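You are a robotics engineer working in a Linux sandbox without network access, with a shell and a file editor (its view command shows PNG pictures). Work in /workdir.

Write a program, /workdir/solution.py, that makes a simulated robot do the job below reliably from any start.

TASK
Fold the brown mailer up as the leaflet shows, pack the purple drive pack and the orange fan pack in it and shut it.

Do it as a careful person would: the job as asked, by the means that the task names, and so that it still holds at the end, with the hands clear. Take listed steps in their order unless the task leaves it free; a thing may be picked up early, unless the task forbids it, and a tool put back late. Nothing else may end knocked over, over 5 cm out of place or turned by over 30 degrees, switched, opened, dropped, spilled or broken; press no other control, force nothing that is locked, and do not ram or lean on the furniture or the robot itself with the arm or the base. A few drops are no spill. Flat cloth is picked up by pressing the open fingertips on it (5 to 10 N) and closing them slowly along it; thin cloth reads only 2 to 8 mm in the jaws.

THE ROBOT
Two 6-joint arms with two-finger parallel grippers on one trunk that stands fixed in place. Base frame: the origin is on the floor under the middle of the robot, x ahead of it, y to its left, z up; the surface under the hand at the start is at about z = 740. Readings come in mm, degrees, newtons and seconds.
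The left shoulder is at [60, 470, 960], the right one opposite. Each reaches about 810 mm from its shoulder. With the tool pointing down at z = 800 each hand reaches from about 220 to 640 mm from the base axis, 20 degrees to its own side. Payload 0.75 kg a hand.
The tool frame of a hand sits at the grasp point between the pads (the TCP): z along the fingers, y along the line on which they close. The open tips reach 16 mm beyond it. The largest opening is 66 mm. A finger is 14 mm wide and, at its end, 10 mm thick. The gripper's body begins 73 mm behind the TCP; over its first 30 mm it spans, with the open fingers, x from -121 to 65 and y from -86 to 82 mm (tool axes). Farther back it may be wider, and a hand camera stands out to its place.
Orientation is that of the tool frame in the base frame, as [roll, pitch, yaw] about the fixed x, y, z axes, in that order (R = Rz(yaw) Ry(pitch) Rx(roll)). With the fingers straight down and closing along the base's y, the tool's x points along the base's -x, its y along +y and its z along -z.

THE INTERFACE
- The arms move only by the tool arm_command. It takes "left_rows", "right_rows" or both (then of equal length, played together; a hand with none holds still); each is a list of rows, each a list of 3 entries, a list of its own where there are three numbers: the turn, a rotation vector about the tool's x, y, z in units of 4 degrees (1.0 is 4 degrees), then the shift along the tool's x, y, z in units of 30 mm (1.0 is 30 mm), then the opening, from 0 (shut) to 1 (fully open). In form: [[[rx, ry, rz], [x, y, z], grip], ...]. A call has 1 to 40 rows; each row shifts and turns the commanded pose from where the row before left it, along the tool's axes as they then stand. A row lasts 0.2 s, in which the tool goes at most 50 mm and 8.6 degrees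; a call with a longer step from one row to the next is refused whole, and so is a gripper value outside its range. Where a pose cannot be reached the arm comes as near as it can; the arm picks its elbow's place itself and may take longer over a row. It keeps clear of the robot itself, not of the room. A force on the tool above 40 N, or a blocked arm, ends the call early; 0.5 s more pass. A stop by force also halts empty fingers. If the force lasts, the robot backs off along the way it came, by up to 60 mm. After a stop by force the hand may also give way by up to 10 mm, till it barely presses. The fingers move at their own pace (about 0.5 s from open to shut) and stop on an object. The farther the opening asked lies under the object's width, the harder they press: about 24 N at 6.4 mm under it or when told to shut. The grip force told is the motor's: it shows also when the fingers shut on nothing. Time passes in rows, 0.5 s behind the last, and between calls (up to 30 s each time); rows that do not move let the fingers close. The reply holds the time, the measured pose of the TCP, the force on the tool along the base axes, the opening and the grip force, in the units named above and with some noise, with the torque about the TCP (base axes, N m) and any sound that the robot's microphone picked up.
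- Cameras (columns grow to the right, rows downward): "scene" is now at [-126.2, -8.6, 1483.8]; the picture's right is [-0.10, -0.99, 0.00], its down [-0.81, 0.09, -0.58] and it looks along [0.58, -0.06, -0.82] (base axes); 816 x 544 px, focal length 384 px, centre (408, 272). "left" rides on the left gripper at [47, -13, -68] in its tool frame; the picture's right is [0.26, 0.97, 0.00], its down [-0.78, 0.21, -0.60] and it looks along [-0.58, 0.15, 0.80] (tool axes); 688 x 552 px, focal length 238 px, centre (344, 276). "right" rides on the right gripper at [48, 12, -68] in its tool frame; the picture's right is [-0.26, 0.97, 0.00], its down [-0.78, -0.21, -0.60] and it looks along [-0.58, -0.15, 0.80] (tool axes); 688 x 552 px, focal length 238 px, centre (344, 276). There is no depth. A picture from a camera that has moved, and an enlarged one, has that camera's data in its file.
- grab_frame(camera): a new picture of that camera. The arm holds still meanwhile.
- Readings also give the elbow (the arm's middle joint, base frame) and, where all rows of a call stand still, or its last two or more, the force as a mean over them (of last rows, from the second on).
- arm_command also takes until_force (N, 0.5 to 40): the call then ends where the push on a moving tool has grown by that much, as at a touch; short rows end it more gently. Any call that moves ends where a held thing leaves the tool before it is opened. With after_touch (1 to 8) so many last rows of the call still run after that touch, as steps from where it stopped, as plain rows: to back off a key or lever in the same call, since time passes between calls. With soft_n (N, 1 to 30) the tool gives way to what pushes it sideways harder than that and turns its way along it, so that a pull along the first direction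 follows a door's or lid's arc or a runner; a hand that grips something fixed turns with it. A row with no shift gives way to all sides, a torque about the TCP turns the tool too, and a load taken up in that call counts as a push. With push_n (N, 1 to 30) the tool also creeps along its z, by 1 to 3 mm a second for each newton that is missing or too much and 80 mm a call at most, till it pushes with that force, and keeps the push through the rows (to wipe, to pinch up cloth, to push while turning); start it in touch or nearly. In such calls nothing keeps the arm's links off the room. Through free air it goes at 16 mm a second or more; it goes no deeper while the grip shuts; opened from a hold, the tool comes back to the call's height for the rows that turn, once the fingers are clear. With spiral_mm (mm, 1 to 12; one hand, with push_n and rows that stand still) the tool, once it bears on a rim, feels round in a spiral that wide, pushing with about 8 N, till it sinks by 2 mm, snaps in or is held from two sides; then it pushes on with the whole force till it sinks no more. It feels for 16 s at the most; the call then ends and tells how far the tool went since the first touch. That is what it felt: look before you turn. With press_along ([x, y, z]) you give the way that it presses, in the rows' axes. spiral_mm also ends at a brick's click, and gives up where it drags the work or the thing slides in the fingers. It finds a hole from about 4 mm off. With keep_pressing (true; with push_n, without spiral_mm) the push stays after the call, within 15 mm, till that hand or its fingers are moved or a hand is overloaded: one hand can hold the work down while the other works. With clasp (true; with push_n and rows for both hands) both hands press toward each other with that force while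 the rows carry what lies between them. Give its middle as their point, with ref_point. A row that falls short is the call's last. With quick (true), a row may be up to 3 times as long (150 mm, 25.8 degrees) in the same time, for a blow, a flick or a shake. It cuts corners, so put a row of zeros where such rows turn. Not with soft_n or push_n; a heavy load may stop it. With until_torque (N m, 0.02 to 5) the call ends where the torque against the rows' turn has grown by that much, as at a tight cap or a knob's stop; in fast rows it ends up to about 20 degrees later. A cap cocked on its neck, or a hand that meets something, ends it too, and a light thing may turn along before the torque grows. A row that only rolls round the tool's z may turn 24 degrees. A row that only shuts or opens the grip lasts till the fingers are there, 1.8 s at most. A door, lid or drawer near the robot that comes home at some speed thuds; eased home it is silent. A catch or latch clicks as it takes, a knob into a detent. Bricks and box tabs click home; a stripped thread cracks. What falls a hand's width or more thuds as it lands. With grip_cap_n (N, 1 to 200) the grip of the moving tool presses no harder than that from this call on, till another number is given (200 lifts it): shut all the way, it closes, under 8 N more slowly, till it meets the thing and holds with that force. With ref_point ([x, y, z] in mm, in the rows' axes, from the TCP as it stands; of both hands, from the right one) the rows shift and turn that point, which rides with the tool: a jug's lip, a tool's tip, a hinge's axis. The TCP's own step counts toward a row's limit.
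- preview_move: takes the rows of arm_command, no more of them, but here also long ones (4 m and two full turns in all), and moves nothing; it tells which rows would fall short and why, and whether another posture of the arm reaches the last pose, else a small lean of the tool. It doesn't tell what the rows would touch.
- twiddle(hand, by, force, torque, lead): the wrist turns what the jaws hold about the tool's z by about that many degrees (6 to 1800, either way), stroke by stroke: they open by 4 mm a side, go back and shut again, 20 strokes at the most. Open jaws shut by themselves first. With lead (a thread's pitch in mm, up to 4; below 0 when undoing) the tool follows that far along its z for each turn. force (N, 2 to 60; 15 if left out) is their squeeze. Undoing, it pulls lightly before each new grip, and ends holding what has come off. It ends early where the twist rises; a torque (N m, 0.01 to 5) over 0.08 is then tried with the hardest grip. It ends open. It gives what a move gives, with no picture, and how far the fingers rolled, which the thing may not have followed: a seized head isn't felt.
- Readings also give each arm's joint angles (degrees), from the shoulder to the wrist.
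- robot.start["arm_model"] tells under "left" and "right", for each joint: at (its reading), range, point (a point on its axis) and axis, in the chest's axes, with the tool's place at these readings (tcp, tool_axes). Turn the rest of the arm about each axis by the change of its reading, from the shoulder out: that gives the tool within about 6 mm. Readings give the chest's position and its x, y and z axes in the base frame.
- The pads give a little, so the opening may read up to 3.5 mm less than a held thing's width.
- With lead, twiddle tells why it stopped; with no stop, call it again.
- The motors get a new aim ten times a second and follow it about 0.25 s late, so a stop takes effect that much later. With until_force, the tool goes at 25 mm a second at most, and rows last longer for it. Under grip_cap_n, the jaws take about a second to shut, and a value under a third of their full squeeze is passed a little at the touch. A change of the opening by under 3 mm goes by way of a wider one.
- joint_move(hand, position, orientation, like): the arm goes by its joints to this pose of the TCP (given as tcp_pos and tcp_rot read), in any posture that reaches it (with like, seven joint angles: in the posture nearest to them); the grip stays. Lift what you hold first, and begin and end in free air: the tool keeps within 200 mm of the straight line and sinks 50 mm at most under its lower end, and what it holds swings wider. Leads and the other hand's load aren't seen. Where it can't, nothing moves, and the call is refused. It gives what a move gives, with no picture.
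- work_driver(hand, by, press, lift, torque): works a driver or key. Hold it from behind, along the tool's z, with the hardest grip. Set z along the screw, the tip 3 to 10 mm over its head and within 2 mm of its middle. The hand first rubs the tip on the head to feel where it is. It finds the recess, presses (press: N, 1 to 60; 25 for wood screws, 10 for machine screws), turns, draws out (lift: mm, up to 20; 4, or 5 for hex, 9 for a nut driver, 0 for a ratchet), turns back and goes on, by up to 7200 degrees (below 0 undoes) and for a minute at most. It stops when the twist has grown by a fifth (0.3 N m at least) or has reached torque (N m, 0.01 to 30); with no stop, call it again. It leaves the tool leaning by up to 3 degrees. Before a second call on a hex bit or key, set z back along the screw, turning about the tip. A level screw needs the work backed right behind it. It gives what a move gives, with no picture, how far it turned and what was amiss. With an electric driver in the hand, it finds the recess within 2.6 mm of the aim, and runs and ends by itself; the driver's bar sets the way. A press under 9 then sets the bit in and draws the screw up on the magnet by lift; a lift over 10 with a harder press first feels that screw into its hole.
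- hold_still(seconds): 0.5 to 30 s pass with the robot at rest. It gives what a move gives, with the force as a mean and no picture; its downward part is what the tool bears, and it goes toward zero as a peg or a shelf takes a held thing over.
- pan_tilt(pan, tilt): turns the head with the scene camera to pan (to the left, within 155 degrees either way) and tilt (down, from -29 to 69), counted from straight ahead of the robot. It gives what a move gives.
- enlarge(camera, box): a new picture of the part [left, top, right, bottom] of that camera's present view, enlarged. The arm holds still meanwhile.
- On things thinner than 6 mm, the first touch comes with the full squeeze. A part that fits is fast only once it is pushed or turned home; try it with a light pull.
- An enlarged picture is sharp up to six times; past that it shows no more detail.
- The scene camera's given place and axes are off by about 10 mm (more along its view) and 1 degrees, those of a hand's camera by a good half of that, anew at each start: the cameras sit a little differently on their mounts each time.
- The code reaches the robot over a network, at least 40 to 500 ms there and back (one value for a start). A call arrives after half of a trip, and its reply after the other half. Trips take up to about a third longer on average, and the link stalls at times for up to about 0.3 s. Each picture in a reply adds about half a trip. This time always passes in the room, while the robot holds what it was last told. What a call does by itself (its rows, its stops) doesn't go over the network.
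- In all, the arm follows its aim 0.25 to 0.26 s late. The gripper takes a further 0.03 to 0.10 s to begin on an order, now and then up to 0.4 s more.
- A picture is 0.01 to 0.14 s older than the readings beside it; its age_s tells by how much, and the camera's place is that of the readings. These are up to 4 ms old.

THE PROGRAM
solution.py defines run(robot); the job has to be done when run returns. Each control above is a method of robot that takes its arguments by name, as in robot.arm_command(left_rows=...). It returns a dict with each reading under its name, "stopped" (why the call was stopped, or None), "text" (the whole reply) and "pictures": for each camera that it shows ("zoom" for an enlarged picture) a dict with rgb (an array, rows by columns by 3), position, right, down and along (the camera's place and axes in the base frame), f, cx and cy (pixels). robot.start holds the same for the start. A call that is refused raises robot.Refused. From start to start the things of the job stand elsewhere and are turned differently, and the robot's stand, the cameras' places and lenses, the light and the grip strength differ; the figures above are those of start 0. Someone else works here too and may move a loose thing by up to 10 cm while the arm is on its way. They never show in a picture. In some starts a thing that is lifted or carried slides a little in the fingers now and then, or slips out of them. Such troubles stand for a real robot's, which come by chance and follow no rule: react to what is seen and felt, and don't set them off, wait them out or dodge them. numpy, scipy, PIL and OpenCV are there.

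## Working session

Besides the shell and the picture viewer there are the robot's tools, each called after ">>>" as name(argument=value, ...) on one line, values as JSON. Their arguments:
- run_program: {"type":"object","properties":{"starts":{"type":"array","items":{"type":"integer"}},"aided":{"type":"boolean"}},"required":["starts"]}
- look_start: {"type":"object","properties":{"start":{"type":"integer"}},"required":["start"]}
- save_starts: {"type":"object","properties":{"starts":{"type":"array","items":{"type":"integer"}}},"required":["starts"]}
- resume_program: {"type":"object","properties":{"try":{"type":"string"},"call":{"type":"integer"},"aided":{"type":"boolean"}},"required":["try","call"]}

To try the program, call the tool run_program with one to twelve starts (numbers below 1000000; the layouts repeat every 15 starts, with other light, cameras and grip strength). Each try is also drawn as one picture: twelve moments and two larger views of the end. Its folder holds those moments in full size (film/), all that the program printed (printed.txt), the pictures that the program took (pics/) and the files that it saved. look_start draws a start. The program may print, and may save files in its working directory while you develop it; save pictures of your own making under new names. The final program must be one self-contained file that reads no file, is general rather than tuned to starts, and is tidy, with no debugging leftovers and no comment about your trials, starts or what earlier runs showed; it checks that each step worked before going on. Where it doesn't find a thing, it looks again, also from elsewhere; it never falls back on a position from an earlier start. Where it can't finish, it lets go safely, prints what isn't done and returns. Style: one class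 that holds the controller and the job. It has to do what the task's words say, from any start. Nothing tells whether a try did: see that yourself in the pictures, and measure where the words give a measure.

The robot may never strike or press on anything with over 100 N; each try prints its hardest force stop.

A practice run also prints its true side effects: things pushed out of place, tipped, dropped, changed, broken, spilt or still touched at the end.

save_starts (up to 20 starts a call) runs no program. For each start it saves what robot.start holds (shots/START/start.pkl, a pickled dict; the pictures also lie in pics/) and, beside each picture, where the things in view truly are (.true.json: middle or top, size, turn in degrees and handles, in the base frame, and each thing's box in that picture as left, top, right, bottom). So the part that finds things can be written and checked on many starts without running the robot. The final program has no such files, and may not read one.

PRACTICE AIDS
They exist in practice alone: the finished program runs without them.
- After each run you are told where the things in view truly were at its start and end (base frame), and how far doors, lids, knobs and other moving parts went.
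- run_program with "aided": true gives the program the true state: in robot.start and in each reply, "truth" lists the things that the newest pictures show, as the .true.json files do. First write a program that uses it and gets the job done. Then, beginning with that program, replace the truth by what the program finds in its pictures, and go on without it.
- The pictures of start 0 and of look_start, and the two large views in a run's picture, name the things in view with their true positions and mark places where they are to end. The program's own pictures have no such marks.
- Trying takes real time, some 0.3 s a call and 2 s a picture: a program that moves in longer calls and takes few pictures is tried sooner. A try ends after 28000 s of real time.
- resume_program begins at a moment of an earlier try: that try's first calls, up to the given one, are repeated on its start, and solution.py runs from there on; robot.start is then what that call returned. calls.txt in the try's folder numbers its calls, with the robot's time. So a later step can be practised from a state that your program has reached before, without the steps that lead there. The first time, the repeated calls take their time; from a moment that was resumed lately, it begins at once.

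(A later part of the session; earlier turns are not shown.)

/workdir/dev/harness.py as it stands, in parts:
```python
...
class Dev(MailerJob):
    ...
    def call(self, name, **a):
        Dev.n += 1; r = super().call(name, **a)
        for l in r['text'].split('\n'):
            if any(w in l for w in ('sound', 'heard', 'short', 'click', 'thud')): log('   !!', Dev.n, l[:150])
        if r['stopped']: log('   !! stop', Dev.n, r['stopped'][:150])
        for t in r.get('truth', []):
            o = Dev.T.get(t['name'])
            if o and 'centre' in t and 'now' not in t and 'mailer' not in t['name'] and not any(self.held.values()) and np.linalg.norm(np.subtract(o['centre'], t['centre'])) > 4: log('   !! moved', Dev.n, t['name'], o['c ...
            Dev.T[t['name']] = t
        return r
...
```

>>> run_program(starts=[0,6,13], aided=true)

```text
start 0: the program ran to its end; ended at 358 s after 162 calls; force stops 0; side effects: none; picture: runs/049_start0/film.png
truly, at the start (base frame, mm): brown mailer middle [398.0, 115.0, 741.0], turned -60.0 degrees; purple drive pack middle [505.0, 321.0, 750.0], turned -168.0 degrees; brown mailer inside top [402.0, 117.0, 742.0], turned -60.0 degrees; orange fan pack middle [310.0, -160.0, 748.0], turned 126.0 degrees; brown mailer right front ear middle [391.0, -22.0, 741.0], turned to -0.0 degrees (shut 90.0, open 0.0); brown mailer front wall middle [332.0, 77.0, 741.0], turned to -0.0 degrees (shut 90.0, open 0.0); blue processor pack middle [395.0, -180.0, 748.0], turned -94.0 degrees; brown mailer right outer wall middle [460.0, 7.0, 741.0], turned to -0.0 degrees (shut 90.0, open 0.0); brown mailer right wall top middle [475.0, -19.0, 741.0], turned to -0.0 degrees (shut 90.0, open 0.0); brown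 mailer right inner wall middle [490.0, -45.0, 741.0], turned to -0.0 degrees (shut 90.0, open 0.0); brown mailer left front ear middle [277.0, 176.0, 741.0], turned to -0.0 degrees (shut 90.0, open 0.0); black adapter pack middle [473.0, -166.0, 748.0], turned -85.0 degrees; brown mailer left wall top middle [322.0, 248.0, 741.0], turned to 0.0 degrees (shut 90.0, open 0.0); brown mailer left outer wall middle [337.0, 222.0, 741.0], turned to -0.0 degrees (shut 90.0, open 0.0); brown mailer left inner wall middle [307.0, 274.0, 741.0], turned to 0.0 degrees (shut 90.0, open 0.0); brown mailer left back ear middle [406.0, 251.0, 741.0], turned to 0.0 degrees (shut 90.0, open 0.0)
truly, at the end (base frame, mm): brown mailer middle [364.0, 99.0, 741.0], turned -65.0 degrees; purple drive pack middle [576.0, 446.0, 748.0], turned 151.0 degrees; brown mailer inside top [368.0, 101.0, 742.0], turned -65.0 degrees; orange fan pack middle [300.0, -186.0, 748.0], turned 56.0 degrees; thumb nut middle [386.0, -399.0, 766.0], turned -90.0 degrees; thumb nut middle [386.0, -363.0, 766.0], turned -90.0 degrees; thumb nut middle [386.0, -435.0, 766.0], turned -90.0 degrees; thumb nut middle [386.0, -327.0, 766.0], turned -90.0 degrees; new processor middle [386.0, -492.0, 758.0], turned -87.0 degrees; green memory pack middle [436.0, 395.0, 748.0], turned -4.0 degrees; white fan plug middle [478.0, -340.0, 758.0], turned -90.0 degrees; brown mailer left inner wall middle [286.0, 266.0, 741.0], turned to -0.0 degrees (shut 90.0, open 0.0); finned heatsink middle [486.0, -455.0, 758.0], turned -94.0 degrees; brown mailer left wall top middle [299.0, 239.0, 741.0], turned to -0.0 degrees (shut 90.0, open 0.0); brown mailer left back ear middle [383.0, 235.0, 741.0], turned to 0.0 degrees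 (shut 90.0, open 0.0); brown mailer left outer wall middle [312.0, 212.0, 741.0], turned to 0.0 degrees (shut 90.0, open 0.0)
truly, parts that move: brown mailer right front ear turns from 90 (shut) to 0 (open) degrees: -0 at the start, -0 to 0.1 on the way, 0.1 at the end; brown mailer front wall turns from 90 (shut) to 0 (open) degrees: -0 at the start, -0 to 0.2 on the way, 0.2 at the end; brown mailer right outer wall turns from 90 (shut) to 0 (open) degrees: -0 at the start, -0 to 0.1 on the way, 0.1 at the end; brown mailer right wall top turns from 90 (shut) to 0 (open) degrees: -0 at the start, -0 to -0 on the way, 0 at the end; brown mailer right inner wall turns from 90 (shut) to 0 (open) degrees: -0 at the start, -0 to -0 on the way, 0 at the end; brown mailer left front ear turns from 90 (shut) to 0 (open) degrees: -0 at the start, -0 to 0.3 on the way, 0.3 at the end; brown mailer left wall top turns from 90 (shut) to 0 (open) degrees: 0 at the start, 0 to 0 on the way, -0 at the end; brown mailer left outer wall turns from 90 (shut) to 0 (open) degrees: -0 at the start, -0 to 0.4 on the way, 0 at the end
Not done: laying out the blank; raising the front and back walls; folding in the ears; latching the side walls; packing; folding the wings and the tuck; shutting the lid. Stopped because the mailer could not be slid to where both arms reach it.

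start 6: the program ran to its end; ended at 271 s after 128 calls; force stops 0; side effects: none; picture: runs/049_start6/film.png
truly, at the start (base frame, mm): brown mailer middle [340.0, 0.0, 741.0], turned -106.0 degrees; purple drive pack middle [576.0, 233.0, 748.0], turned -84.0 degrees; brown mailer inside top [344.0, -1.0, 742.0], turned -106.0 degrees; orange fan pack middle [273.0, -220.0, 750.0], turned 67.0 degrees; brown mailer right back ear middle [379.0, -130.0, 741.0], turned to 0.0 degrees (shut 90.0, open 0.0); black adapter pack middle [411.0, -231.0, 748.0], turned -73.0 degrees; brown mailer right lid wing middle [456.0, -146.0, 741.0], turned to 0.0 degrees (shut 90.0, open 0.0); brown mailer right outer wall middle [305.0, -119.0, 741.0], turned to -0.0 degrees (shut 90.0, open 0.0); brown mailer right wall top middle [296.0, -148.0, 741.0], turned to -0.0 degrees (shut 90.0, open 0.0); brown mailer right inner wall middle [288.0, -176.0, 741.0], turned to -0.0 degrees (shut 90.0, open 0.0); brown mailer back wall middle [413.0, -21.0, 741.0], turned to -0.0 degrees (shut 90.0, open 0.0); brown mailer lid middle [485.0, -42.0, 741.0], turned to -0.0 degrees (shut 90.0, open 0.0); blue processor pack middle [346.0, -318.0, 748.0], turned -65.0 degrees; brown mailer right front ear middle [236.0, -88.0, 741.0], turned to -0.0 degrees (shut 90.0, open 0.0); brown mailer tuck flap middle [555.0, -63.0, 741.0], turned to -0.0 degrees (shut 90.0, open 0.0); brown mailer front wall middle [267.0, 22.0, 741.0], turned to 0.0 degrees (shut 90.0, open 0.0)
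truly, at the end (base frame, mm): brown mailer middle [346.0, 16.0, 741.0], turned -104.0 degrees; purple drive pack middle [576.0, 233.0, 748.0], turned -84.0 degrees; brown mailer inside top [349.0, 15.0, 742.0], turned -104.0 degrees; orange fan pack middle [450.0, -322.0, 748.0], turned 26.0 degrees; thumb nut middle [386.0, -427.0, 766.0], turned -90.0 degrees; thumb nut middle [386.0, -463.0, 766.0], turned -90.0 degrees; thumb nut middle [386.0, -499.0, 766.0], turned -90.0 degrees; blue processor pack middle [346.0, -318.0, 748.0], turned -65.0 degrees; green memory pack middle [393.0, 349.0, 748.0], turned 2.0 degrees; thumb nut middle [386.0, -535.0, 766.0], turned -90.0 degrees; white fan plug middle [478.0, -440.0, 758.0], turned -90.0 degrees; black adapter pack middle [411.0, -231.0, 748.0], turned -73.0 degrees; new processor middle [386.0, -592.0, 758.0], turned -87.0 degrees; brown mailer left inner wall middle [391.0, 194.0, 741.0], turned to -0.0 degrees (shut 90.0, open 0.0); finned heatsink middle [486.0, -555.0, 758.0], turned -94.0 degrees; fan lead middle [546.0, -465.0, 759.0]
truly, parts that move: brown mailer right back ear turns from 90 (shut) to 0 (open) degrees: 0 at the start, 0 to 0.1 on the way, 0.1 at the end; brown mailer right lid wing turns from 90 (shut) to 0 (open) degrees: 0 at the start, 0 to 0 on the way, 0 at the end; brown mailer right outer wall turns from 90 (shut) to 0 (open) degrees: -0 at the start, -0 to -0 on the way, 0 at the end; brown mailer right wall top turns from 90 (shut) to 0 (open) degrees: -0 at the start, -0 to -0 on the way, 0 at the end; brown mailer right inner wall turns from 90 (shut) to 0 (open) degrees: -0 at the start, -0 to -0 on the way, -0 at the end; brown mailer back wall turns from 90 (shut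) to 0 (open) degrees: -0 at the start, -0 to -0 on the way, 0 at the end; brown mailer lid turns from 90 (shut) to 0 (open) degrees: -0 at the start, -0 to -0 on the way, -0 at the end; brown mailer right front ear turns from 90 (shut) to 0 (open) degrees: -0 at the start, -0 to -0 on the way, 0 at the end
Not done: laying out the blank; raising the front and back walls; folding in the ears; latching the side walls; packing; folding the wings and the tuck; shutting the lid. Stopped because the mailer could not be slid to where both arms reach it.

start 13: the program ran to its end; ended at 1257 s after 448 calls; force stops 1, the hardest at 42 N; side effects: none; picture: runs/049_start13/film.png
truly, at the start (base frame, mm): brown mailer middle [289.0, -82.0, 741.0], turned -104.0 degrees; purple drive pack middle [450.0, 155.0, 748.0], turned -42.0 degrees; brown mailer inside top [293.0, -83.0, 742.0], turned -104.0 degrees; orange fan pack middle [286.0, -350.0, 748.0], turned 83.0 degrees; blue processor pack middle [369.0, -345.0, 748.0], turned -98.0 degrees; brown mailer left wall top middle [326.0, 67.0, 741.0], turned to -0.0 degrees (shut 90.0, open 0.0); brown mailer left inner wall middle [333.0, 96.0, 741.0], turned to -0.0 degrees (shut 90.0, open 0.0); brown mailer left outer wall middle [319.0, 38.0, 741.0], turned to -0.0 degrees (shut 90.0, open 0.0); brown mailer left back ear middle [389.0, 11.0, 741.0], turned to 0.0 degrees (shut 90.0, open 0.0); thumb nut middle [336.0, -527.0, 766.0], turned -90.0 degrees; brown mailer left front ear middle [244.0, 47.0, 741.0], turned to -0.0 degrees (shut 90.0, open 0.0); brown mailer left lid wing middle [463.0, -14.0, 741.0], turned to 0.0 degrees (shut 90.0, open 0.0); white fan plug middle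 [428.0, -540.0, 758.0], turned -90.0 degrees; thumb nut middle [336.0, -563.0, 766.0], turned -90.0 degrees; brown mailer right lid wing middle [411.0, -224.0, 741.0], turned to 0.0 degrees (shut 90.0, open 0.0); black adapter pack middle [538.0, -321.0, 748.0], turned -91.0 degrees
truly, at the end (base frame, mm): brown mailer middle [356.0, -55.0, 741.0], turned -92.0 degrees; purple drive pack middle [450.0, 155.0, 748.0], turned -42.0 degrees; brown mailer inside top [360.0, -55.0, 742.0], turned -92.0 degrees; orange fan pack middle [286.0, -350.0, 748.0], turned 83.0 degrees; blue processor pack middle [369.0, -345.0, 748.0], turned -98.0 degrees; thumb nut middle [336.0, -527.0, 766.0], turned -90.0 degrees; green memory pack middle [366.0, 254.0, 748.0], turned 4.0 degrees; thumb nut middle [336.0, -563.0, 766.0], turned -90.0 degrees; brown mailer right lid wing middle [420.0, -166.0, 842.0], turned to -0.1 degrees (shut 90.0, open 0.0); brown mailer right inner wall middle [349.0, -239.0, 741.0], turned to -0.0 degrees (shut 90.0, open 0.0); white fan plug middle [428.0, -540.0, 758.0], turned -90.0 degrees; thumb nut middle [336.0, -599.0, 766.0], turned -90.0 degrees; brown mailer right wall top middle [350.0, -209.0, 741.0], turned to 0.0 degrees (shut 90.0, open 0.0); brown mailer right front ear middle [321.0, -155.0, 769.0], turned to 69.8 degrees (shut 90.0, open 0.0); brown mailer right outer wall middle [351.0, -179.0, 741.0], turned to 0.3 degrees (shut 90.0, open 0.0); black adapter pack middle [538.0, -321.0, 748.0], turned -91.0 degrees
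truly, parts that move: brown mailer left wall top turns from 90 (shut) to 0 (open) degrees: -0 at the start, -0 to 96 on the way, 94.6 at the end; brown mailer left inner wall turns from 90 (shut) to 0 (open) degrees: -0 at the start, -0 to 108.9 on the way, 84.6 at the end; brown mailer left outer wall turns from 90 (shut) to 0 (open) degrees: -0 at the start, -0 to 90.6 on the way, 89.5 at the end; brown mailer left back ear turns from 90 (shut) to 0 (open) degrees: 0 at the start, -1.1 to 162 on the way, 89.4 at the end; brown mailer left front ear turns from 90 (shut) to 0 (open) degrees: -0 at the start, -33.3 to 147.7 on the way, 89.4 at the end; brown mailer left lid wing turns from 90 (shut) to 0 (open) degrees: 0 at the start, -4.7 to 0.3 on the way, -0.9 at the end; brown mailer right lid wing turns from 90 (shut) to 0 (open) degrees: 0 at the start, -25.5 to 55.6 on the way, -0.1 at the end; brown mailer right back ear turns from 90 (shut) to 0 (open) degrees: 0 at the start, -7.1 to 162.2 on the way, 95.9 at the end
Not done: latching the side walls; packing; folding the wings and the tuck; shutting the lid. Stopped because the left outer fold stands at 90 degrees, the left top fold stands at 119 degrees, the left inner fold stands at 66 degrees.
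```

```bash
cd /workdir; cut -c1-160 runs/049_start0/log.txt | sed -n '1,75p'
```

```text
   !! moved 3 thumb nut [386.0, -399.0, 766.0] [386.0, -363.0, 766.0]
   !! moved 3 thumb nut [386.0, -363.0, 766.0] [386.0, -435.0, 766.0]
   !! moved 3 thumb nut [386.0, -435.0, 766.0] [386.0, -327.0, 766.0]
   !! moved 4 thumb nut [386.0, -327.0, 766.0] [386.0, -399.0, 766.0]
   !! moved 4 thumb nut [386.0, -399.0, 766.0] [386.0, -363.0, 766.0]
   !! moved 4 thumb nut [386.0, -363.0, 766.0] [386.0, -435.0, 766.0]
   !! moved 4 thumb nut [386.0, -435.0, 766.0] [386.0, -327.0, 766.0]
   !! moved 5 thumb nut [386.0, -327.0, 766.0] [386.0, -399.0, 766.0]
   !! moved 5 thumb nut [386.0, -399.0, 766.0] [386.0, -363.0, 766.0]
   !! moved 5 thumb nut [386.0, -363.0, 766.0] [386.0, -435.0, 766.0]
   !! moved 5 thumb nut [386.0, -435.0, 766.0] [386.0, -327.0, 766.0]
#5 v0 scene 0.93/300 pose[398.2 108.5  29.4] d[-2.8  6.5 -0.6] | base[3 6 1] 1 
   !! moved 6 thumb nut [386.0, -327.0, 766.0] [386.0, -399.0, 766.0]
   !! moved 6 thumb nut [386.0, -399.0, 766.0] [386.0, -363.0, 766.0]
   !! moved 6 thumb nut [386.0, -363.0, 766.0] [386.0, -435.0, 766.0]
   !! moved 6 thumb nut [386.0, -435.0, 766.0] [386.0, -327.0, 766.0]
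#6 v1 scene 0.95/292 pose[397.8 107.4  29.5] d[-0.4 -1.2  0. ] | base[4 7 1] 1 
#8 v2 left 0.90/150 pose[398.5 109.8  29.5] d[0.7 2.4 0. ] | base[2 5 1] 0 
#10 v3 left 0.88/143 pose[399.2 107.6  29.3] d[ 0.7 -2.2 -0.2] | base[3 7 1] 1 
#12 v4 left 0.92/158 pose[398.7 107.1  29.3] d[-0.5 -0.5  0. ] | base[3 7 1] 1 
#14 v5 left 0.89/119 pose[398.3 107.8  29.4] d[-0.5  0.7  0. ] | base[3 6 1] 1 
#16 v6 left 0.92/182 pose[398.3 108.3  29.4] d[ 0.1  0.5 -0. ] | base[3 6 1] 1 
   !! moved 17 thumb nut [386.0, -327.0, 766.0] [386.0, -399.0, 766.0]
   !! moved 17 thumb nut [386.0, -399.0, 766.0] [386.0, -363.0, 766.0]
   !! moved 18 thumb nut [386.0, -363.0, 766.0] [386.0, -399.0, 766.0]
   !! moved 18 thumb nut [386.0, -399.0, 766.0] [386.0, -363.0, 766.0]
   !! moved 18 thumb nut [386.0, -363.0, 766.0] [386.0, -435.0, 766.0]
   !! moved 18 thumb nut [386.0, -435.0, 766.0] [386.0, -327.0, 766.0]
   !! moved 19 thumb nut [386.0, -327.0, 766.0] [386.0, -399.0, 766.0]
   !! moved 19 thumb nut [386.0, -399.0, 766.0] [386.0, -363.0, 766.0]
   !! moved 19 thumb nut [386.0, -363.0, 766.0] [386.0, -435.0, 766.0]
   !! moved 19 thumb nut [386.0, -435.0, 766.0] [386.0, -327.0, 766.0]
#21 v7 right 0.92/166 pose[398.7 109.6  29.5] d[0.3 1.3 0.1] | base[2 5 1] 1 
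#23 v8 right 0.90/142 pose[399.1 109.9  29.6] d[0.4 0.3 0.1] | base[2 5 1] 0 
#25 v9 right 0.91/125 pose[399.1 110.8  29.5] d[ 0.   0.9 -0. ] | base[1 4 1] 0 
#27 v10 right 0.81/102 pose[398.6 110.9  29.4] d[-0.4  0.1 -0.1] | base[1 4 1] 1 
#29 v11 right 0.90/164 pose[398.5 111.   29.4] d[-0.1  0.1 -0. ] | base[1 4 1] 1 
   !! moved 31 thumb nut [386.0, -327.0, 766.0] [386.0, -399.0, 766.0]
   !! moved 31 thumb nut [386.0, -399.0, 766.0] [386.0, -363.0, 766.0]
   !! moved 31 thumb nut [386.0, -363.0, 766.0] [386.0, -435.0, 766.0]
   !! moved 31 thumb nut [386.0, -435.0, 766.0] [386.0, -327.0, 766.0]
   !! moved 32 thumb nut [386.0, -327.0, 766.0] [386.0, -399.0, 766.0]
   !! moved 32 thumb nut [386.0, -399.0, 766.0] [386.0, -363.0, 766.0]
   !! moved 32 thumb nut [386.0, -363.0, 766.0] [386.0, -435.0, 766.0]
   !! moved 32 thumb nut [386.0, -435.0, 766.0] [386.0, -327.0, 766.0]
   !! moved 33 thumb nut [386.0, -327.0, 766.0] [386.0, -399.0, 766.0]
   !! moved 33 thumb nut [386.0, -399.0, 766.0] [386.0, -363.0, 766.0]
   !! moved 33 thumb nut [386.0, -363.0, 766.0] [386.0, -435.0, 766.0]
   !! moved 33 thumb nut [386.0, -435.0, 766.0] [386.0, -327.0, 766.0]
#33 v12 spot scene orange [ 311.  -163.    36.8] err [ 1. -3.] 0.8 box[-210.2 -192.7] z8.0 tilt0
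   !! moved 34 thumb nut [386.0, -327.0, 766.0] [386.0, -399.0, 766.0]
   !! moved 34 thumb nut [386.0, -399.0, 766.0] [386.0, -363.0, 766.0]
   !! moved 34 thumb nut [386.0, -363.0, 766.0] [386.0, -435.0, 766.0]
   !! moved 34 thumb nut [386.0, -435.0, 766.0] [386.0, -327.0, 766.0]
#34 v13 spot scene orange [ 309.  -162.2  126. ] err [-1.  -2.2] -0.0 box[-210.2 -192.7] z8.0 tilt0
   !! moved 35 thumb nut [386.0, -327.0, 766.0] [386.0, -399.0, 766.0]
   !! moved 35 thumb nut [386.0, -399.0, 766.0] [386.0, -363.0, 766.0]
   !! moved 35 thumb nut [386.0, -363.0, 766.0] [386.0, -435.0, 766.0]
   !! moved 35 thumb nut [386.0, -435.0, 766.0] [386.0, -327.0, 766.0]
#35 v14 spot scene purple [509.9 318.2  10.3] err [ 4.9 -2.8] -1.7 box[195.8 130.7] z10.0 tilt2
   !! moved 36 thumb nut [386.0, -327.0, 766.0] [386.0, -399.0, 766.0]
   !! moved 36 thumb nut [386.0, -399.0, 766.0] [386.0, -363.0, 766.0]
   !! moved 36 thumb nut [386.0, -363.0, 766.0] [386.0, -435.0, 766.0]
   !! moved 36 thumb nut [386.0, -435.0, 766.0] [386.0, -327.0, 766.0]
#36 v15 spot scene purple [508.4 317.6  11.1] err [ 3.4 -3.4] -0.9 box[195.8 130.7] z10.0 tilt2
   !! moved 37 thumb nut [386.0, -327.0, 766.0] [386.0, -399.0, 766.0]
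   !! moved 37 thumb nut [386.0, -399.0, 766.0] [386.0, -363.0, 766.0]
   !! moved 37 thumb nut [386.0, -363.0, 766.0] [386.0, -435.0, 766.0]
   !! moved 37 thumb nut [386.0, -435.0, 766.0] [386.0, -327.0, 766.0]
== lay_out call 37 t=94
   plan [398.5 111.   29.4] [377.8 103.   29.4] [357.  95.  -4.] edge 222.0
   !! moved 38 thumb nut [386.0, -327.0, 766.0] [386.0, -363.0, 766.0]
   !! moved 38 thumb nut [386.0, -363.0, 766.0] [386.0, -399.0, 766.0]
   !! moved 39 thumb nut [386.0, -399.0, 766.0] [386.0, -327.0, 766.0]
   !! moved 39 thumb nut [386.0, -327.0, 766.0] [386.0, -363.0, 766.0]
```

```bash
cd /workdir; sed -i "s/'mailer' not in t\['name'\] and not/'pack' in t['name'] and not/" dev/harness.py; grep -v "thumb nut" runs/049_start0/log.txt | cut -c1-160 | sed -n '19,75p'
```

```text
#40 v16 spot right orange [ 309.1 -162.4   36. ] err [-0.9 -2.4] -0.0 box[-210.2 -192.7] z8.0 tilt0
#41 r[-212 -194    3] e[ 1.9  0.4 -0.3] F[-2 -1  0] w66.1 | 
#42 r[-212 -194    3] e[ 3.2  1.1 -0.1] F[0 0 0] w48.9 | 
#43 r[-212 -194   93] e[ 0.4  0.8 -1.4] F[ 0  0 -1] w48.9 | 
#47 r[-234 -214   12] e[ 0.7 -0.3  0.8] F[-3 -1 -1] w48.9 | 
#48 r[-234 -214    4] e[-0.2 -0.1 -1.2] F[ 0 -1  0] w48.9 | 
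#49 r[-234 -214    4] e[ 0.2 -0.7 -1.3] F[ 0 -1 -1] w62.1 | 
#50 r[-234 -214  104] e[ 0.7 -0.6  0.6] F[-1  0 -1] w62.1 | 
#53 v17 spot scene orange [ 273.7 -173.4   58.9] err [-26.3  12.6] 2.9 box[-231.7 -210.4] z8.0 tilt0
#54 v18 spot scene orange [ 297.8 -188.   145.7] err [-2.2 -2. ] -0.3 box[-231.7 -210.4] z8.0 tilt0
#57 v19 spot left purple [507.  316.4  11.1] err [ 2.  -4.6] -0.9 box[195.8 130.7] z10.0 tilt2
#58 l[195 126   3] e[-0.4 -1.   1. ] F[0 1 3] w52.0 | base[2 2 1] 1
#59 l[195 126   3] e[-0.3 -1.6  1.3] F[-1  1  1] w36.4 | base[3 4 1] 1
#60 l[195 126  93] e[ 0.7 -1.5 -0.9] F[ 2 -2  0] w36.4 | 
#64 l[320 198  12] e[ 0.6 -0.6 -2.7] F[ 4 -2 -1] w36.4 | 
#65 l[320 198   4] e[-1.2  0.5 -1. ] F[-4  2  3] w36.4 | 
#66 l[320 198   4] e[-1.1  0.3 -0.8] F[-2  1  1] w50.3 | 
#67 l[320 198 104] e[-0.2 -0.3 -0.7] F[-2  1 -1] w50.3 | 
#70 v20 spot scene purple [578.8 440.7 153.6] err [ 2.8 -5.3] 2.6 box[319.1 204.7] z8.0 tilt0
#71 v21 spot scene purple [578.3 440.7 152.3] err [ 2.3 -5.3] 1.3 box[319.1 204.7] z8.0 tilt0
#74 v22 left 0.85/87 pose[399.1 111.6  29.8] d[0.6 0.6 0.4] | base[2 4 1] 0 
#75 l[-3  0  4] e[0.5 0.1 0.3] F[0 3 0] w56.3 | base[1 4 1] 0
#76 l[-3  0  2] e[0.7 0.  1.5] F[ 0 -1 13] w56.3 | 
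#77 l[-47   8   2] e[ 0.4 -0.3  1.7] F[ 1 -2  8] w55.7 | base[-24  19   1] -1
#81 v23 scene 0.09/329 NOFIT pose[357.  95.  -4.] d[0. 0. 0.] | base[11 22  1] 33 
#81 v24 scene 0.09/329 NOFIT pose[357.  95.  -4.] d[0. 0. 0.] | base[11 22  1] 33 
#82 v25 scene 0.11/293 NOFIT pose[357.  95.  -4.] d[0. 0. 0.] | base[11 22  1] 33 
#82 v26 scene 0.11/293 NOFIT pose[357.  95.  -4.] d[0. 0. 0.] | base[11 22  1] 33 
#83 v27 scene 0.93/327 pose[369.4 113.1  28.3] d[-1.6 -0.9  1.3] | base[1 3 1] 1 
#84 v28 scene 0.96/307 pose[369.3 113.   28.3] d[-0.  -0.1 -0. ] | base[1 3 1] 1 
#85 v29 scene 0.96/311 pose[369.4 112.9  28.3] d[ 0.  -0.1  0. ] | base[1 3 1] 1 
#86 v30 spot scene orange [ 273.7 -173.3   58.9] err [-26.3  12.7] 2.9 box[-202.6 -230.4] z8.0 tilt0
#87 v31 spot scene orange [ 297.9 -187.9  145.7] err [-2.1 -1.9] -0.3 box[-202.6 -230.4] z8.0 tilt0
#88 v32 spot scene purple [579.3 440.6 154.3] err [ 3.3 -5.4] 3.3 box[339.7 195.5] z8.0 tilt0
#89 v33 spot scene purple [578.6 440.  152.2] err [ 2.6 -6. ] 1.2 box[339.7 195.5] z8.0 tilt0
   plan [369.4 112.9  28.3] [363.2 104.   12.1] [357.  95.  -4.] edge 222.0
#92 v34 left 0.84/90 pose[369.6 112.9  28.2] d[ 0.2 -0.  -0. ] | base[1 3 1] 1 
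#93 l[-3  0  4] e[-0.3 -0.6  0.1] F[0 0 1] w56.3 | 
#94 l[-3  0  2] e[ 0.1 -0.1  1.3] F[ 1  0 12] w56.4 | base[1 4 1] 1
#95 l[-22  -8   2] e[7.8 1.9 1.3] F[ 4  1 13] w56.4 | base[-3  0  1] -1
#99 v35 scene 0.10/329 NOFIT pose[357.  95.  -4.] d[0. 0. 0.] | base[ 8 17  1] 31 
#99 v36 scene 0.10/331 NOFIT pose[357.  95.  -4.] d[0. 0. 0.] | base[ 8 17  1] 31 
#100 v37 scene 0.95/307 pose[366.4 107.5  26.8] d[ 9.4 12.5 30.8] | base[1 3 1] 0 
#101 v38 spot scene orange [ 273.6 -173.3   58.8] err [-26.4  12.7] 2.8 box[-191.5 -232.1] z8.0 tilt0
#102 v39 spot scene orange [ 297.9 -188.   145.5] err [-2.1 -2. ] -0.5 box[-191.5 -232.1] z8.0 tilt0
#103 v40 spot scene purple [579.8 440.  154.3] err [ 3.8 -6. ] 3.3 box[339.6 207.9] z8.0 tilt0
#104 v41 spot scene purple [578.7 439.7 152.2] err [ 2.7 -6.3] 1.2 box[339.6 207.9] z8.0 tilt0
   plan [366.4 107.5  26.8] [361.7 101.2  11.4] [357.  95.  -4.] edge 222.0
#107 v42 left 0.82/90 pose[366.5 107.3  26.8] d[ 0.1 -0.1  0. ] | base[1 4 1] 0 
#108 l[-3  0  4] e[0.8 0.7 0.2] F[-1  1  0] w56.4 | 
#109 l[-3  0  2] e[0.4 0.7 1.3] F[-1  3 14] w56.2 | 
#110 l[-17  -5   2] e[5.7 0.8 1.6] F[ 3  0 11] w56.2 | base[1 3 1] -1
#114 v43 scene 0.10/319 NOFIT pose[357.  95.  -4.] d[0. 0. 0.] | base[ 7 15  1] 31 
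#114 v44 scene 0.10/319 NOFIT pose[357.  95.  -4.] d[0. 0. 0.] | base[ 7 15  1] 31 
#115 v45 scene 0.10/318 NOFIT pose[357.  95.  -4.] d[0. 0. 0.] | base[ 7 15  1] 31 
#115 v46 scene 0.10/319 NOFIT pose[357.  95.  -4.] d[0. 0. 0.] | base[ 7 15  1] 31 
#116 v47 scene 0.93/327 pose[365.5 105.5  26. ] d[-2.5  0.5 -1. ] | base[1 3 1] 1 
```

```bash
cd /workdir; grep -v "thumb nut" runs/049_start13/log.txt | cut -c1-170 | grep -E "==|!!| v[0-9]+ (scene|left|right)|scan|plan" | sed -n '13,135p' | cut -c1-150
```

```text
== lay_out call 39 t=87
   plan [287.5 -82.6 -13.9] [314.8 -68.8  -7. ] [342. -55.   0.] edge 222.0
#42 v16 right 0.84/80 pose[287.4 -82.5 -13.9] d[-0.1  0.1  0. ] | base[1 1 1] -0 
#49 v17 scene 0.90/331 pose[333.3 -51.4 -12.8] d[ -8.7   3.6 -12.8] | base[2 1 1] -0 
   plan [333.3 -51.4 -12.8] [307.7 -53.2  -6.4] [342. -55.   0.] edge 222.0
#56 v22 right 0.78/73 pose[333.5 -51.2 -12.7] d[0.1 0.2 0.1] | base[1 1 1] -0 
#63 v23 scene 0.93/332 pose[337.5 -48.4  -7. ] d[-4.5  6.6 -7. ] | base[1 1 1] -0 
   plan [337.5 -48.4  -7. ] [309.8 -51.7  -3.5] [342. -55.   0.] edge 222.0
#70 v28 right 0.78/77 pose[337.6 -48.5  -6.9] d[ 0.1 -0.1  0.1] | base[1 1 1] -0 
#77 v29 scene 0.93/332 pose[340.2 -49.1  -4.3] d[-1.8  5.9 -4.3] | base[2 1 1] 0 
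   plan [340.2 -49.1  -4.3] [311.1 -52.   -2.2] [342. -55.   0.] edge 222.0
#84 v34 right 0.81/73 pose[339.9 -49.4  -4.3] d[-0.3 -0.4 -0. ] | base[2 2 1] 0 
#91 v35 scene 0.94/332 pose[340.  -49.9  -1.5] d[-2.   5.1 -1.5] | base[2 1 1] -0 
   plan [340.  -49.9  -1.5] [340.  -49.9  -1.5] [340.  -49.9  -1.5] edge 222.0
== raise_front_left call 95 t=204
#98 v40 right 0.56/120 NOFIT pose[340.  -49.9  -1.5] d[0. 0. 0.] | base[2 1 1] -0 
#99 v41 scene 0.94/273 pose[340.  -49.9  -1.5] d[-0.   0.1  0. ] | base[2 1 1] -0 
#99 v42 right 0.56/120 pose[339.8 -50.1  -1.5] d[-0.2 -0.2 -0. ] | base[2 1 1] -0 
#104 v43 left 0.81/25 pose[339.4 -50.1  -1.5] d[-0.3 -0.   0. ] | base[3 1 1] -0 
#118 v44 scene 0.64/387 NOFIT pose[339.4 -50.1  -1.5] d[0. 0. 0.] | base[3 1 1] 1 | EST F=88
   scan front 88 -> 0
#118 v45 scene 0.94/332 pose[340.5 -50.   -1.5] d[1.1 0.1 0. ] | base[1 1 1] 0 
== raise_front_left+ call 118 t=290
#121 v46 right 0.55/120 NOFIT pose[340.5 -50.   -1.5] d[0. 0. 0.] | base[1 1 1] 0 
#122 v47 scene 0.94/279 pose[340.5 -49.9  -1.5] d[0.  0.1 0. ] | base[1 1 1] 0 
#122 v48 right 0.55/120 NOFIT pose[340.5 -49.9  -1.5] d[0. 0. 0.] | base[1 1 1] 0 
#127 v49 left 0.78/23 pose[340.3 -49.8  -1.3] d[-0.2  0.2  0.1] | base[2 1 1] 0 
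#141 v50 scene 0.86/388 pose[340.9 -50.4  -1.6] d[ 0.6 -0.6 -0.3] | base[2 1 1] -0 | EST Lfe=0 Rfe=0
== raise_back_right call 141 t=377
#144 v51 left 0.82/64 pose[341.2 -50.1  -1.7] d[ 0.3  0.3 -0.1] | base[2 1 1] -0 | EST Lfe=0 Rfe=0
#149 v52 right 0.86/57 pose[341.2 -50.6  -1.6] d[-0.  -0.5  0.1] | base[1 2 1] -0 | EST Lfe=0 Rfe=0
#162 v53 left 0.76/73 pose[340.6 -50.   -0.5] d[-0.5  0.7  1.1] | base[5 1 2] -0 | EST Lfe=0 Rfe=0
#180 v54 scene 0.79/418 pose[343.7 -49.   -0.7] d[ 3.   0.9 -0.1] | base[2 1 1] -0 | EST Lfe=0 Rfe=0
== fold_ear_right_front call 180 t=503
#184 v55 left 0.65/102 NOFIT pose[343.7 -49.   -0.7] d[0. 0. 0.] | base[2 1 1] -0 | EST Lfe=0 Rfe=0
#185 v56 scene 0.79/418 pose[343.7 -49.   -0.7] d[0. 0. 0.] | base[2 1 1] -0 | EST Lfe=0 Rfe=0
#185 v57 left 0.65/102 pose[343.7 -47.8  -0.7] d[ 0.   1.2 -0. ] | base[2 0 1] -0 | EST Lfe=0 Rfe=0
#193 v58 right 0.79/85 pose[342.9 -46.5  -1.2] d[-0.8  1.3 -0.5] | base[ 3 -1  1] 0 | EST lid=-22 Lfe=0 Rfe=0
#200 v59 scene 0.84/403 pose[343.8 -47.4  -1.1] d[ 0.9 -0.9  0.1] | base[ 2 -1  1] 0 | EST Lfe=0
== fold_ear_right_back call 200 t=571
#203 v60 right 0.75/123 pose[343.8 -47.1  -0.9] d[-0.   0.3  0.2] | base[ 2 -1  1] -0 | EST Lfe=0
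#210 v61 scene 0.82/414 pose[344.4 -45.7  -0.5] d[0.6 1.4 0.3] | base[2 0 1] 1 F=78 | EST Lfe=0 Rfe=88
== fold_ear_left_front call 210 t=616
#219 v62 right 0.57/77 NOFIT pose[344.4 -45.7  -0.5] d[0. 0. 0.] | base[2 0 1] -0 | EST Lfe=0 Rfe=88
#220 v63 scene 0.81/428 pose[344.2 -45.9  -0.6] d[-0.2 -0.2 -0.1] | base[2 0 1] -0 | EST Lfe=0 Rfe=86
#220 v64 right 0.55/77 pose[344.6 -46.6  -0.6] d[ 0.3 -0.7  0.1] | base[1 1 1] -0 | EST Lfe=0 Rfe=86
#228 v65 left 0.77/79 pose[343.4 -46.7  -0.3] d[-1.1 -0.1  0.3] | base[4 1 1] 0 | EST B=88 lid=-22 Lfe=0 Rfe=86
   !! stop 230 stopped in row 9 (left hand): the force on the tool passed its limit at 42 N (the readings are from after the stop); the commanded pose
   !! Failed: 230 a hand was stopped (stopped in row 9 (left hand): the force on the tool passed its limit at 42 N (the readings are from after the st
#244 v66 scene 0.84/428 pose[355.6 -57.6  -2.6] d[ 12.2 -10.9  -2.2] | base[1 1 1] 1 | EST Rfe=89
== fold_ear_left_front+ call 244 t=705
#247 v67 right 0.57/86 NOFIT pose[355.6 -57.6  -2.6] d[0. 0. 0.] | base[1 1 1] 1 | EST Rfe=89
#248 v68 scene 0.84/428 pose[355.5 -57.6  -2.5] d[-0.1 -0.   0. ] | base[1 1 1] 1 | EST Rfe=90
#248 v69 right 0.56/87 pose[355.7 -58.1  -2.5] d[ 0.2 -0.5  0.1] | base[1 1 1] 0 | EST Rfe=90
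#255 v70 left 0.86/79 pose[356.1 -58.1  -2. ] d[0.4 0.1 0.5] | base[2 1 1] -1 | EST Rfe=90
#262 v71 scene 0.84/408 pose[355.9 -57.9  -2.4] d[-0.3  0.1 -0.3] | base[1 1 1] 0 | EST Rfe=94
== fold_ear_left_back call 262 t=771
#265 v72 left 0.77/91 pose[356.2 -59.1  -2.4] d[ 0.4 -1.1 -0. ] | base[1 2 1] 0 | EST Rfe=95
#272 v73 scene 0.83/421 pose[356.3 -60.   -3. ] d[ 0.  -0.9 -0.6] | base[1 1 1] -0 F=78 | EST Lfe=90 Rfe=96
== fold_side_left call 272 t=816
#275 v74 left 0.86/30 pose[356.6 -59.6  -2.7] d[0.3 0.4 0.2] | base[0 2 1] -0 | EST Lfe=90 Rfe=96
#321 v75 scene 0.80/378 pose[355.7 -57.7  -3.2] d[-0.8  1.9 -0.5] | base[0 1 1] 0 | EST Lfe=85 Lbe=95 Lt=80 Li=62 Rfe=97
   scan left top 80 -> 124
#321 v76 scene 0.82/395 pose[355.8 -57.8  -3.2] d[ 0. -0. -0.] | base[0 1 1] 0 | EST Lfe=84 Lbe=96 Lt=123 Li=62 Rfe=98
== fold_side_left+ call 321 t=938
#324 v77 left 0.77/109 pose[356.1 -59.4  -3.6] d[ 0.4 -1.7 -0.4] | base[0 2 1] 1 | EST Lfe=84 Lbe=96 Lt=122 Li=61 Rfe=98 Rw=-7
   !! 335 heard: click
#360 v78 scene 0.80/379 pose[355.8 -58.   -3.3] d[-0.4  1.4  0.3] | base[0 1 1] 0 | EST Lfe=83 Lbe=96 Lt=82 Li=62 Rfe=98 Rw=-6
   scan left top 82 -> 124
#360 v79 scene 0.82/398 pose[355.8 -58.   -3.3] d[ 0.  0. -0.] | base[0 1 1] 0 | EST Lfe=83 Lbe=97 Lt=123 Li=62 Rfe=98 Rw=-6
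== fold_side_left++ call 360 t=1036
#363 v80 left 0.77/111 pose[356.1 -59.6  -3.7] d[ 0.4 -1.5 -0.4] | base[0 3 1] 1 | EST Lfe=83 Lbe=97 Lt=122 Li=61 Rfe=98 Rw=-8
#399 v81 scene 0.80/380 pose[356.  -58.7  -3.5] d[-0.1  0.9  0.2] | base[0 1 1] 0 | EST Lfe=83 Lbe=97 Lt=85 Li=64 Rfe=98 Rw=-7
   scan left top 85 -> 120
#399 v82 scene 0.82/405 pose[356.  -58.7  -3.5] d[ 0.  0. -0.] | base[0 1 1] 0 | EST Lfe=83 Lbe=98 Lt=119 Li=65 Rfe=99 Rw=-6
== fold_side_left+++ call 399 t=1134
#402 v83 left 0.81/110 pose[356.4 -60.3  -3.7] d[ 0.4 -1.6 -0.3] | base[-1  3  1] 1 | EST Lfe=83 Lbe=97 Lt=118 Li=65 Rfe=99
#438 v84 scene 0.80/379 pose[355.7 -58.7  -3.5] d[-0.7  1.6  0.3] | base[-1  2  1] 0 | EST Lfe=83 Lbe=98 Lt=84 Li=66 Rfe=100 Rw=-5
   scan left top 84 -> 120
#438 v85 scene 0.82/395 pose[355.7 -58.7  -3.5] d[ 0.  0. -0.] | base[-1  2  1] 0 | EST Lfe=83 Lbe=98 Lt=119 Li=66 Rfe=100 Rw=-5
   !! Failed: 438 the left outer fold stands at 90 degrees, the left top fold stands at 119 degrees, the left inner fold stands at 66 degrees
== end call 448 t=1257
```

```bash
cd /workdir; grep -v "thumb nut" runs/049_start13/log.txt | cut -c1-150 > /tmp/l.txt; awk '/== raise_front_left call/,/== raise_back/' /tmp/l.txt | grep -v NOFIT; awk '/== fold_ear_left_front call/,/== fold_ear_left_front\+/' /tmp/l.txt | grep -v NOFIT;  awk '/== fold_side_left call/,/== fold_side_left\+\+/' /tmp/l.txt | head -60
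```

```text
== raise_front_left call 95 t=204
#99 v41 scene 0.94/273 pose[340.  -49.9  -1.5] d[-0.   0.1  0. ] | base[2 1 1] -0 
#99 v42 right 0.56/120 pose[339.8 -50.1  -1.5] d[-0.2 -0.2 -0. ] | base[2 1 1] -0 
#100 r[40  0  8] e[-0.6  0.6 -0.6] F[-1  1  2] w0.0 | 
#101 r[40  0  7] e[-0.4  0.3  0.1] F[ 1  0 17] w0.0 | 
#104 v43 left 0.81/25 pose[339.4 -50.1  -1.5] d[-0.3 -0.   0. ] | base[3 1 1] -0 
#105 l[-119   30    6] e[ 0.2 -0.9 -0.2] F[ 1  0 -1] w0.1 | 
#106 l[-119   30    4] e[1.3 0.6 0.2] F[-3  3  2] w0.1 | base[2 1 1] -0
#107 l[-113   30    4] e[0.4 0.3 0.4] F[-4 -1  4] w0.1 | 
#108 l[-87  30  42] e[ 2.8  0.9 -1.9] F[0 1 0] w0.1 | 
#109 l[-59  30  42] e[-0.3  0.7 -0.4] F[-1  2  0] w0.1 | base[2 0 1] -0
#110 l[-19  30  14] e[ 1.2  0.8 -0.2] F[-2  3  0] w0.1 | 
#112 l[-73  30  40] e[ 0.8  1.4 -3.3] F[ 1  0 -1] w0.1 | 
   scan front 88 -> 0
#118 v45 scene 0.94/332 pose[340.5 -50.   -1.5] d[1.1 0.1 0. ] | base[1 1 1] 0 
== raise_front_left+ call 118 t=290
#122 v47 scene 0.94/279 pose[340.5 -49.9  -1.5] d[0.  0.1 0. ] | base[1 1 1] 0 
#123 r[40  0  8] e[3.4 1.9 1.1] F[ 1  0 -1] w0.0 | 
#124 r[40  0  7] e[1.3 0.5 0.8] F[ 1  3 17] w0.0 | 
#127 v49 left 0.78/23 pose[340.3 -49.8  -1.3] d[-0.2  0.2  0.1] | base[2 1 1] 0 
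#128 l[-119   30    6] e[ 0.2 -0.3 -0.9] F[ 1 -1  0] w0.1 | 
#129 l[-119   30    4] e[0.3 0.  0.6] F[-2  5  2] w0.1 | 
#130 l[-113   30    4] e[ 0.6 -0.8  0.3] F[-5  0 10] w0.1 | 
#131 l[-87  30  42] e[-6.  -2.  -0.2] F[-5  0  3] w0.1 | base[3 0 1] 0 F=48
#132 l[-59  30  42] e[-3.5 -1.2  1.3] F[-3  3  0] w0.1 | base[3 0 1] 0 F=84
#133 l[-19  30  14] e[-2.3 -2.4  6.6] F[-5  7  7] w0.1 | base[3 0 1] 0 F=151 Lfe=-28 Rfe=-28
#135 l[-73  30  40] e[ 0.9  0.7 -4.7] F[ 1 -1  0] w0.1 | base[3 0 1] 0 F=90 Lfe=-17 Rfe=-17
#141 v50 scene 0.86/388 pose[340.9 -50.4  -1.6] d[ 0.6 -0.6 -0.3] | base[2 1 1] -0 | EST Lfe=0 Rfe=0
== raise_back_right call 141 t=377
== fold_ear_left_front call 210 t=616
#211 l[ 68  68 108] e[0.4 0.4 0.4] F[-1  1  0] w1.7 | base[2 0 2] -0 lid=-18
#212 l[ 68  68 108] e[0.4 0.3 0.3] F[ 2 -1  0] w40.4 | base[2 0 1] -0 B=82
#213 l[ 68 165 108] e[-0.3  0.4 -2.6] F[ 1  0 -2] w40.4 | base[2 0 1] -0
#220 v63 scene 0.81/428 pose[344.2 -45.9  -0.6] d[-0.2 -0.2 -0.1] | base[2 0 1] -0 | EST Lfe=0 Rfe=86
#220 v64 right 0.55/77 pose[344.6 -46.6  -0.6] d[ 0.3 -0.7  0.1] | base[1 1 1] -0 | EST Lfe=0 Rfe=86
#221 r[ 79 -68 105] e[ 0.4  0.6 -0.4] F[-1  0 -1] w30.1 | 
#222 r[ 79 -68 105] e[-0.3 -0.4 -1.2] F[ 0 -1  0] w1.1 | 
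#223 r[ 79 -68 105] e[-0.1 -0.2 -1.2] F[-1  0  3] w1.1 | base[2 1 1] 1
#224 r[ 69 -68 107] e[-0.6 -0.3 -2. ] F[0 0 9] w1.4 | base[2 1 1] 1 B=92 lid=-26
#228 v65 left 0.77/79 pose[343.4 -46.7  -0.3] d[-1.1 -0.1  0.3] | base[4 1 1] 0 | EST B=88 lid=-22 Lfe=0 Rfe=86
#229 l[-75 126  13] e[4.4 3.6 4.6] F[-6 17 10] w0.1 | base[ 9 -4  1] -1 Lfe=-28
   !! stop 230 stopped in row 9 (left hand): the force on the tool passed its limit at 42 N (the readings are from after the stop); the commanded pose
   !! Failed: 230 a hand was stopped (stopped in row 9 (left hand): the force on the tool passed its limit at 42 N (the readings are from after the st
#230 l[-45 131  15] e[0. 0. 0.] F[1 3 4] w7.6 | base[ 18 -11   1] -2 Lfe=-2
#231 l[-45 131  15] e[-2.6 -2.1  1.1] F[ 2  1 -4] w47.8 | base[ 16 -11   1] -2 B=89 lid=-22 Lfe=20
#232 l[-44 144  35] e[-3.5 -5.2  8. ] F[ 0  0 -1] w47.8 | base[ 14 -11   1] -2 B=86 lid=-19 Lfe=1
#233 l[-44 198  94] e[-2.6 -4.8  7.3] F[1 0 0] w47.8 | base[ 14 -10   1] -2
#234 r[ 82 -81 105] e[1.2 0.  4. ] F[ 0  1 -2] w41.4 | base[ 14 -10   1] -2 B=82
#235 r[  81 -101  110] e[1.5 0.7 6.5] F[-1  1  0] w41.4 | base[ 14 -10   1] -2
#236 r[  78 -181  110] e[ 1.8 -0.1  8.5] F[ 2 -1 -2] w41.4 | 
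#244 v66 scene 0.84/428 pose[355.6 -57.6  -2.6] d[ 12.2 -10.9  -2.2] | base[1 1 1] 1 | EST Rfe=89
== fold_ear_left_front+ call 244 t=705
== fold_side_left call 272 t=816
#275 v74 left 0.86/30 pose[356.6 -59.6  -2.7] d[0.3 0.4 0.2] | base[0 2 1] -0 | EST Lfe=90 Rfe=96
#276 l[  0 228   5] e[-0.3  1.1 -0.4] F[-1  3  0] w0.1 | base[0 2 1] -0 lid=-24
#277 l[  0 228   4] e[0.9 0.3 0.7] F[-3  3  4] w0.1 | base[0 2 1] -0
#278 l[  0 222   4] e[ 1.  -0.8  0.8] F[-2  6  6] w0.1 | 
#279 l[  0 195  42] e[2.7 0.6 0.4] F[0 2 0] w0.1 | base[0 2 1] -0 Lt=11 Li=45
#280 l[  0 170  62] e[ 0.1 -0.5  0.1] F[-2  2  0] w0.1 | base[0 2 1] -0 Lo=11 Li=61
#281 l[  0 145  79] e[ 0.1 -1.  -1.3] F[ 1 -1  0] w0.1 | base[0 2 1] -0 B=90 Lo=29 Li=66
#282 l[  0 115  88] e[-1.   0.6 -0.4] F[-2  2 -1] w0.1 | base[0 2 1] -0 Lfe=78 Lo=49
#283 l[  0 100  88] e[ 0.5 -0.7 -0.1] F[ 2 -1 -1] w0.1 | base[0 2 2] -0 tilt1 Lfe=81 Lo=60
#284 l[  0 140  95] e[-0.  -0.1 -0.5] F[1 0 0] w0.1 | base[0 2 1] -0 Lo=46 Lt=4 Li=48
#285 l[  0 210  85] e[ 0.  -1.6 -1.7] F[ 1  0 -1] w0.1 | base[0 2 1] -0 Lo=26 Lt=1 Li=37
#286 l[  0 210  25] e[ 0.7 -0.1 -0.5] F[-1  1  0] w0.1 | base[0 2 1] -0
#287 l[  0 175  28] e[-0.7 -1.2 -0.2] F[1 0 0] w0.1 | base[0 2 1] -0 Lo=32 Li=39
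#288 l[  0 150  38] e[-0.2 -1.2  0.4] F[ 1 -1  0] w0.1 | base[0 2 1] -0 Lo=46 Lt=4 Li=47
#289 l[  0 128  45] e[-0.3 -0.6 -0.2] F[0 1 0] w0.1 | base[-1  2  1] -0 Lo=65 Li=37
#290 l[  0 112  48] e[ 0.7  1.2 -0. ] F[0 1 0] w0.1 | base[0 2 1] -0 Lfe=87 Lo=81 Lt=1
#291 l[  0 110  60] e[-1.   0.4 -0.3] F[-2  2 -1] w0.1 | base[-1  2  2] -0 tilt1 Lo=84
#292 l[  0 106  71] e[ 0.3 -0.6  0.8] F[ 1 -1  1] w0.1 | base[-1  2  1] -0
#293 l[ 0 99 71] e[-0.2 -0.9  1.3] F[0 0 1] w0.1 | base[-1  2  1] -0 Lfe=89 Lo=88 Lt=4 Li=44
#294 l[ 0 96 66] e[-0.1 -2.   3.5] F[-1  1  1] w0.1 | base[-1  2  1] -0 Lt=7 Li=57
#295 l[ 0 95 62] e[ 0.5 -2.9  3.1] F[ 1 -2  2] w0.1 | base[-1  2  1] -0 Lt=12 Li=75
#296 l[ 0 95 61] e[0.4 0.7 0.2] F[ 1  1 12] w0.1 | base[-1  2  1] -0 Lo=83 Lt=66 Li=42
#297 l[ 0 92 58] e[ 0.3 -4.   1.9] F[ 4 -2 18] w0.1 | base[-1  2  1] -0 F=80 Lfe=112 Lo=90 Lt=81 Li=13
#298 l[ 0 92 58] e[ 0.1 -1.2  2.6] F[ 4 -2 21] w0.1 | base[-1  2  1] -0 Lfe=104 Lo=87 Li=18
#300 l[ 0 92 58] e[-0.2  0.2  3.3] F[0 0 2] w0.1 | base[-1  2  1] -0 Lfe=89 Lt=70 Li=34
#301 l[  0 105  85] e[ 0.1  1.1 -2.8] F[ 0 -1 -1] w0.1 | base[-1  2  1] -0 Lo=53 Lt=48
#302 l[  0 154 100] e[ 0.6 -0.6 -1.8] F[ 2 -3 -1] w29.9 | base[-1  2  1] -0 Lo=50 Li=37
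#303 l[  0 134  81] e[-0.2 -0.5  0.3] F[-1  0  0] w39.9 | base[-1  2  1] -0
#304 l[  0 123  77] e[-1.   1.6 -0.1] F[-1  2  0] w66.0 | 
#305 l[  0 107  69] e[-1.3  2.3 -1.8] F[-2  3  0] w66.0 | base[-1  2  1] -0 Lo=58 Lt=54 Li=44
#306 l[ 0 95 57] e[-0.7  1.6 -0.2] F[-1  2 -1] w61.7 | base[-1  3  1] -0 Lo=62 Lt=59 Li=48
#307 l[ 0 84 50] e[-1.2  1.2 -0.5] F[-2  2 -1] w46.1 | base[-1  3  1] -0 Lo=78
#308 l[ 0 82 39] e[-0.8  0.9  0.5] F[-2  2  0] w33.4 | base[-1  3  1] -0 Lo=87 Lt=69 Li=59
#309 l[ 0 87 30] e[-0.5  0.6  1.7] F[-2  2  0] w21.8 | base[-1  2  1] -0 Lbe=90 Lt=78 Li=74
#310 l[ 0 86 22] e[-0.1 -0.3  0.3] F[1 0 0] w28.2 | base[-1  2  1] -0 Lo=89 Lt=82 Li=72
#311 l[ 0 87 18] e[-0.9 -0.3  0.4] F[ 0 -1  0] w25.9 | base[-1  2  1] -0 Li=76
#312 l[ 0 94 18] e[-0.7  0.  -1.1] F[-1  1 -1] w20.8 | base[-1  2  1] -0 Li=89
#313 l[ 0 94 18] e[-0.6 -0.2 -0.8] F[ 0 -2  1] w5.4 | base[-1  3  1] -0 Lt=71 Li=109
#314 l[ 0 94 18] e[-0.6 -0.2 -0.8] F[ 1 -1  0] w6.0 | base[-1  3  1] -0
#315 l[ 0 94 12] e[-0.5 -0.2  3.8] F[ 0  3 17] w6.1 | base[-1  3  1] -0 Lt=87 Li=93
#316 l[ 0 94 12] e[-0.4 -0.5  3.9] F[-2  3  8] w6.1 | base[-1  3  1] -0 F=82
#317 l[ 0 94 12] e[-0.5 -0.3  3.9] F[1 0 0] w22.1 | base[-1  3  1] -0 Lt=85
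#318 l[  0  94 100] e[-1.   1.  -1.3] F[ 2 -2  0] w22.1 | base[-1  3  1] -0
#321 v75 scene 0.80/378 pose[355.7 -57.7  -3.2] d[-0.8  1.9 -0.5] | base[0 1 1] 0 | EST Lfe=85 Lbe=95 Lt=80 Li=62 Rfe=97
   scan left top 80 -> 124
#321 v76 scene 0.82/395 pose[355.8 -57.8  -3.2] d[ 0. -0. -0.] | base[0 1 1] 0 | EST Lfe=84 Lbe=96 Lt=123 Li=62 Rfe=98
== fold_side_left+ call 321 t=938
#324 v77 left 0.77/109 pose[356.1 -59.4  -3.6] d[ 0.4 -1.7 -0.4] | base[0 2 1] 1 | EST Lfe=84 Lbe=96 Lt=122 Li=61 Rfe=98 Rw=-7
#325 l[  0 210  25] e[-1.7 -1.  -0.8] F[-2  2  0] w0.0 | 
#326 l[  0 175  28] e[-0.8 -0.7 -0.5] F[ 0  1 -1] w0.0 | 
#327 l[  0 150  38] e[-0.5 -0.2 -0.2] F[-1  1  0] w0.0 | 
#328 l[  0 128  45] e[-2.2  0.9 -0.4] F[-2  2  0] w0.0 | 
#329 l[  0 112  48] e[-0.8  1.3 -0.3] F[0 0 0] w0.0 | 
#330 l[  0 110  60] e[-0.6  1.3  0.6] F[0 1 0] w0.0 | 
#331 l[  0 106  71] e[-0.9 -0.   0. ] F[-1  2  0] w0.0 | 
#332 l[ 0 99 71] e[-0.3  0.5  0.5] F[ 0  0 -1] w0.0 | 
#333 l[ 0 96 66] e[-0.  -0.3  0.2] F[ 2 -2 -1] w0.0 | 
#334 l[ 0 95 62] e[-0.8 -0.8  0.8] F[ 1 -3 -1] w0.0 | 
   !! 335 heard: click
```

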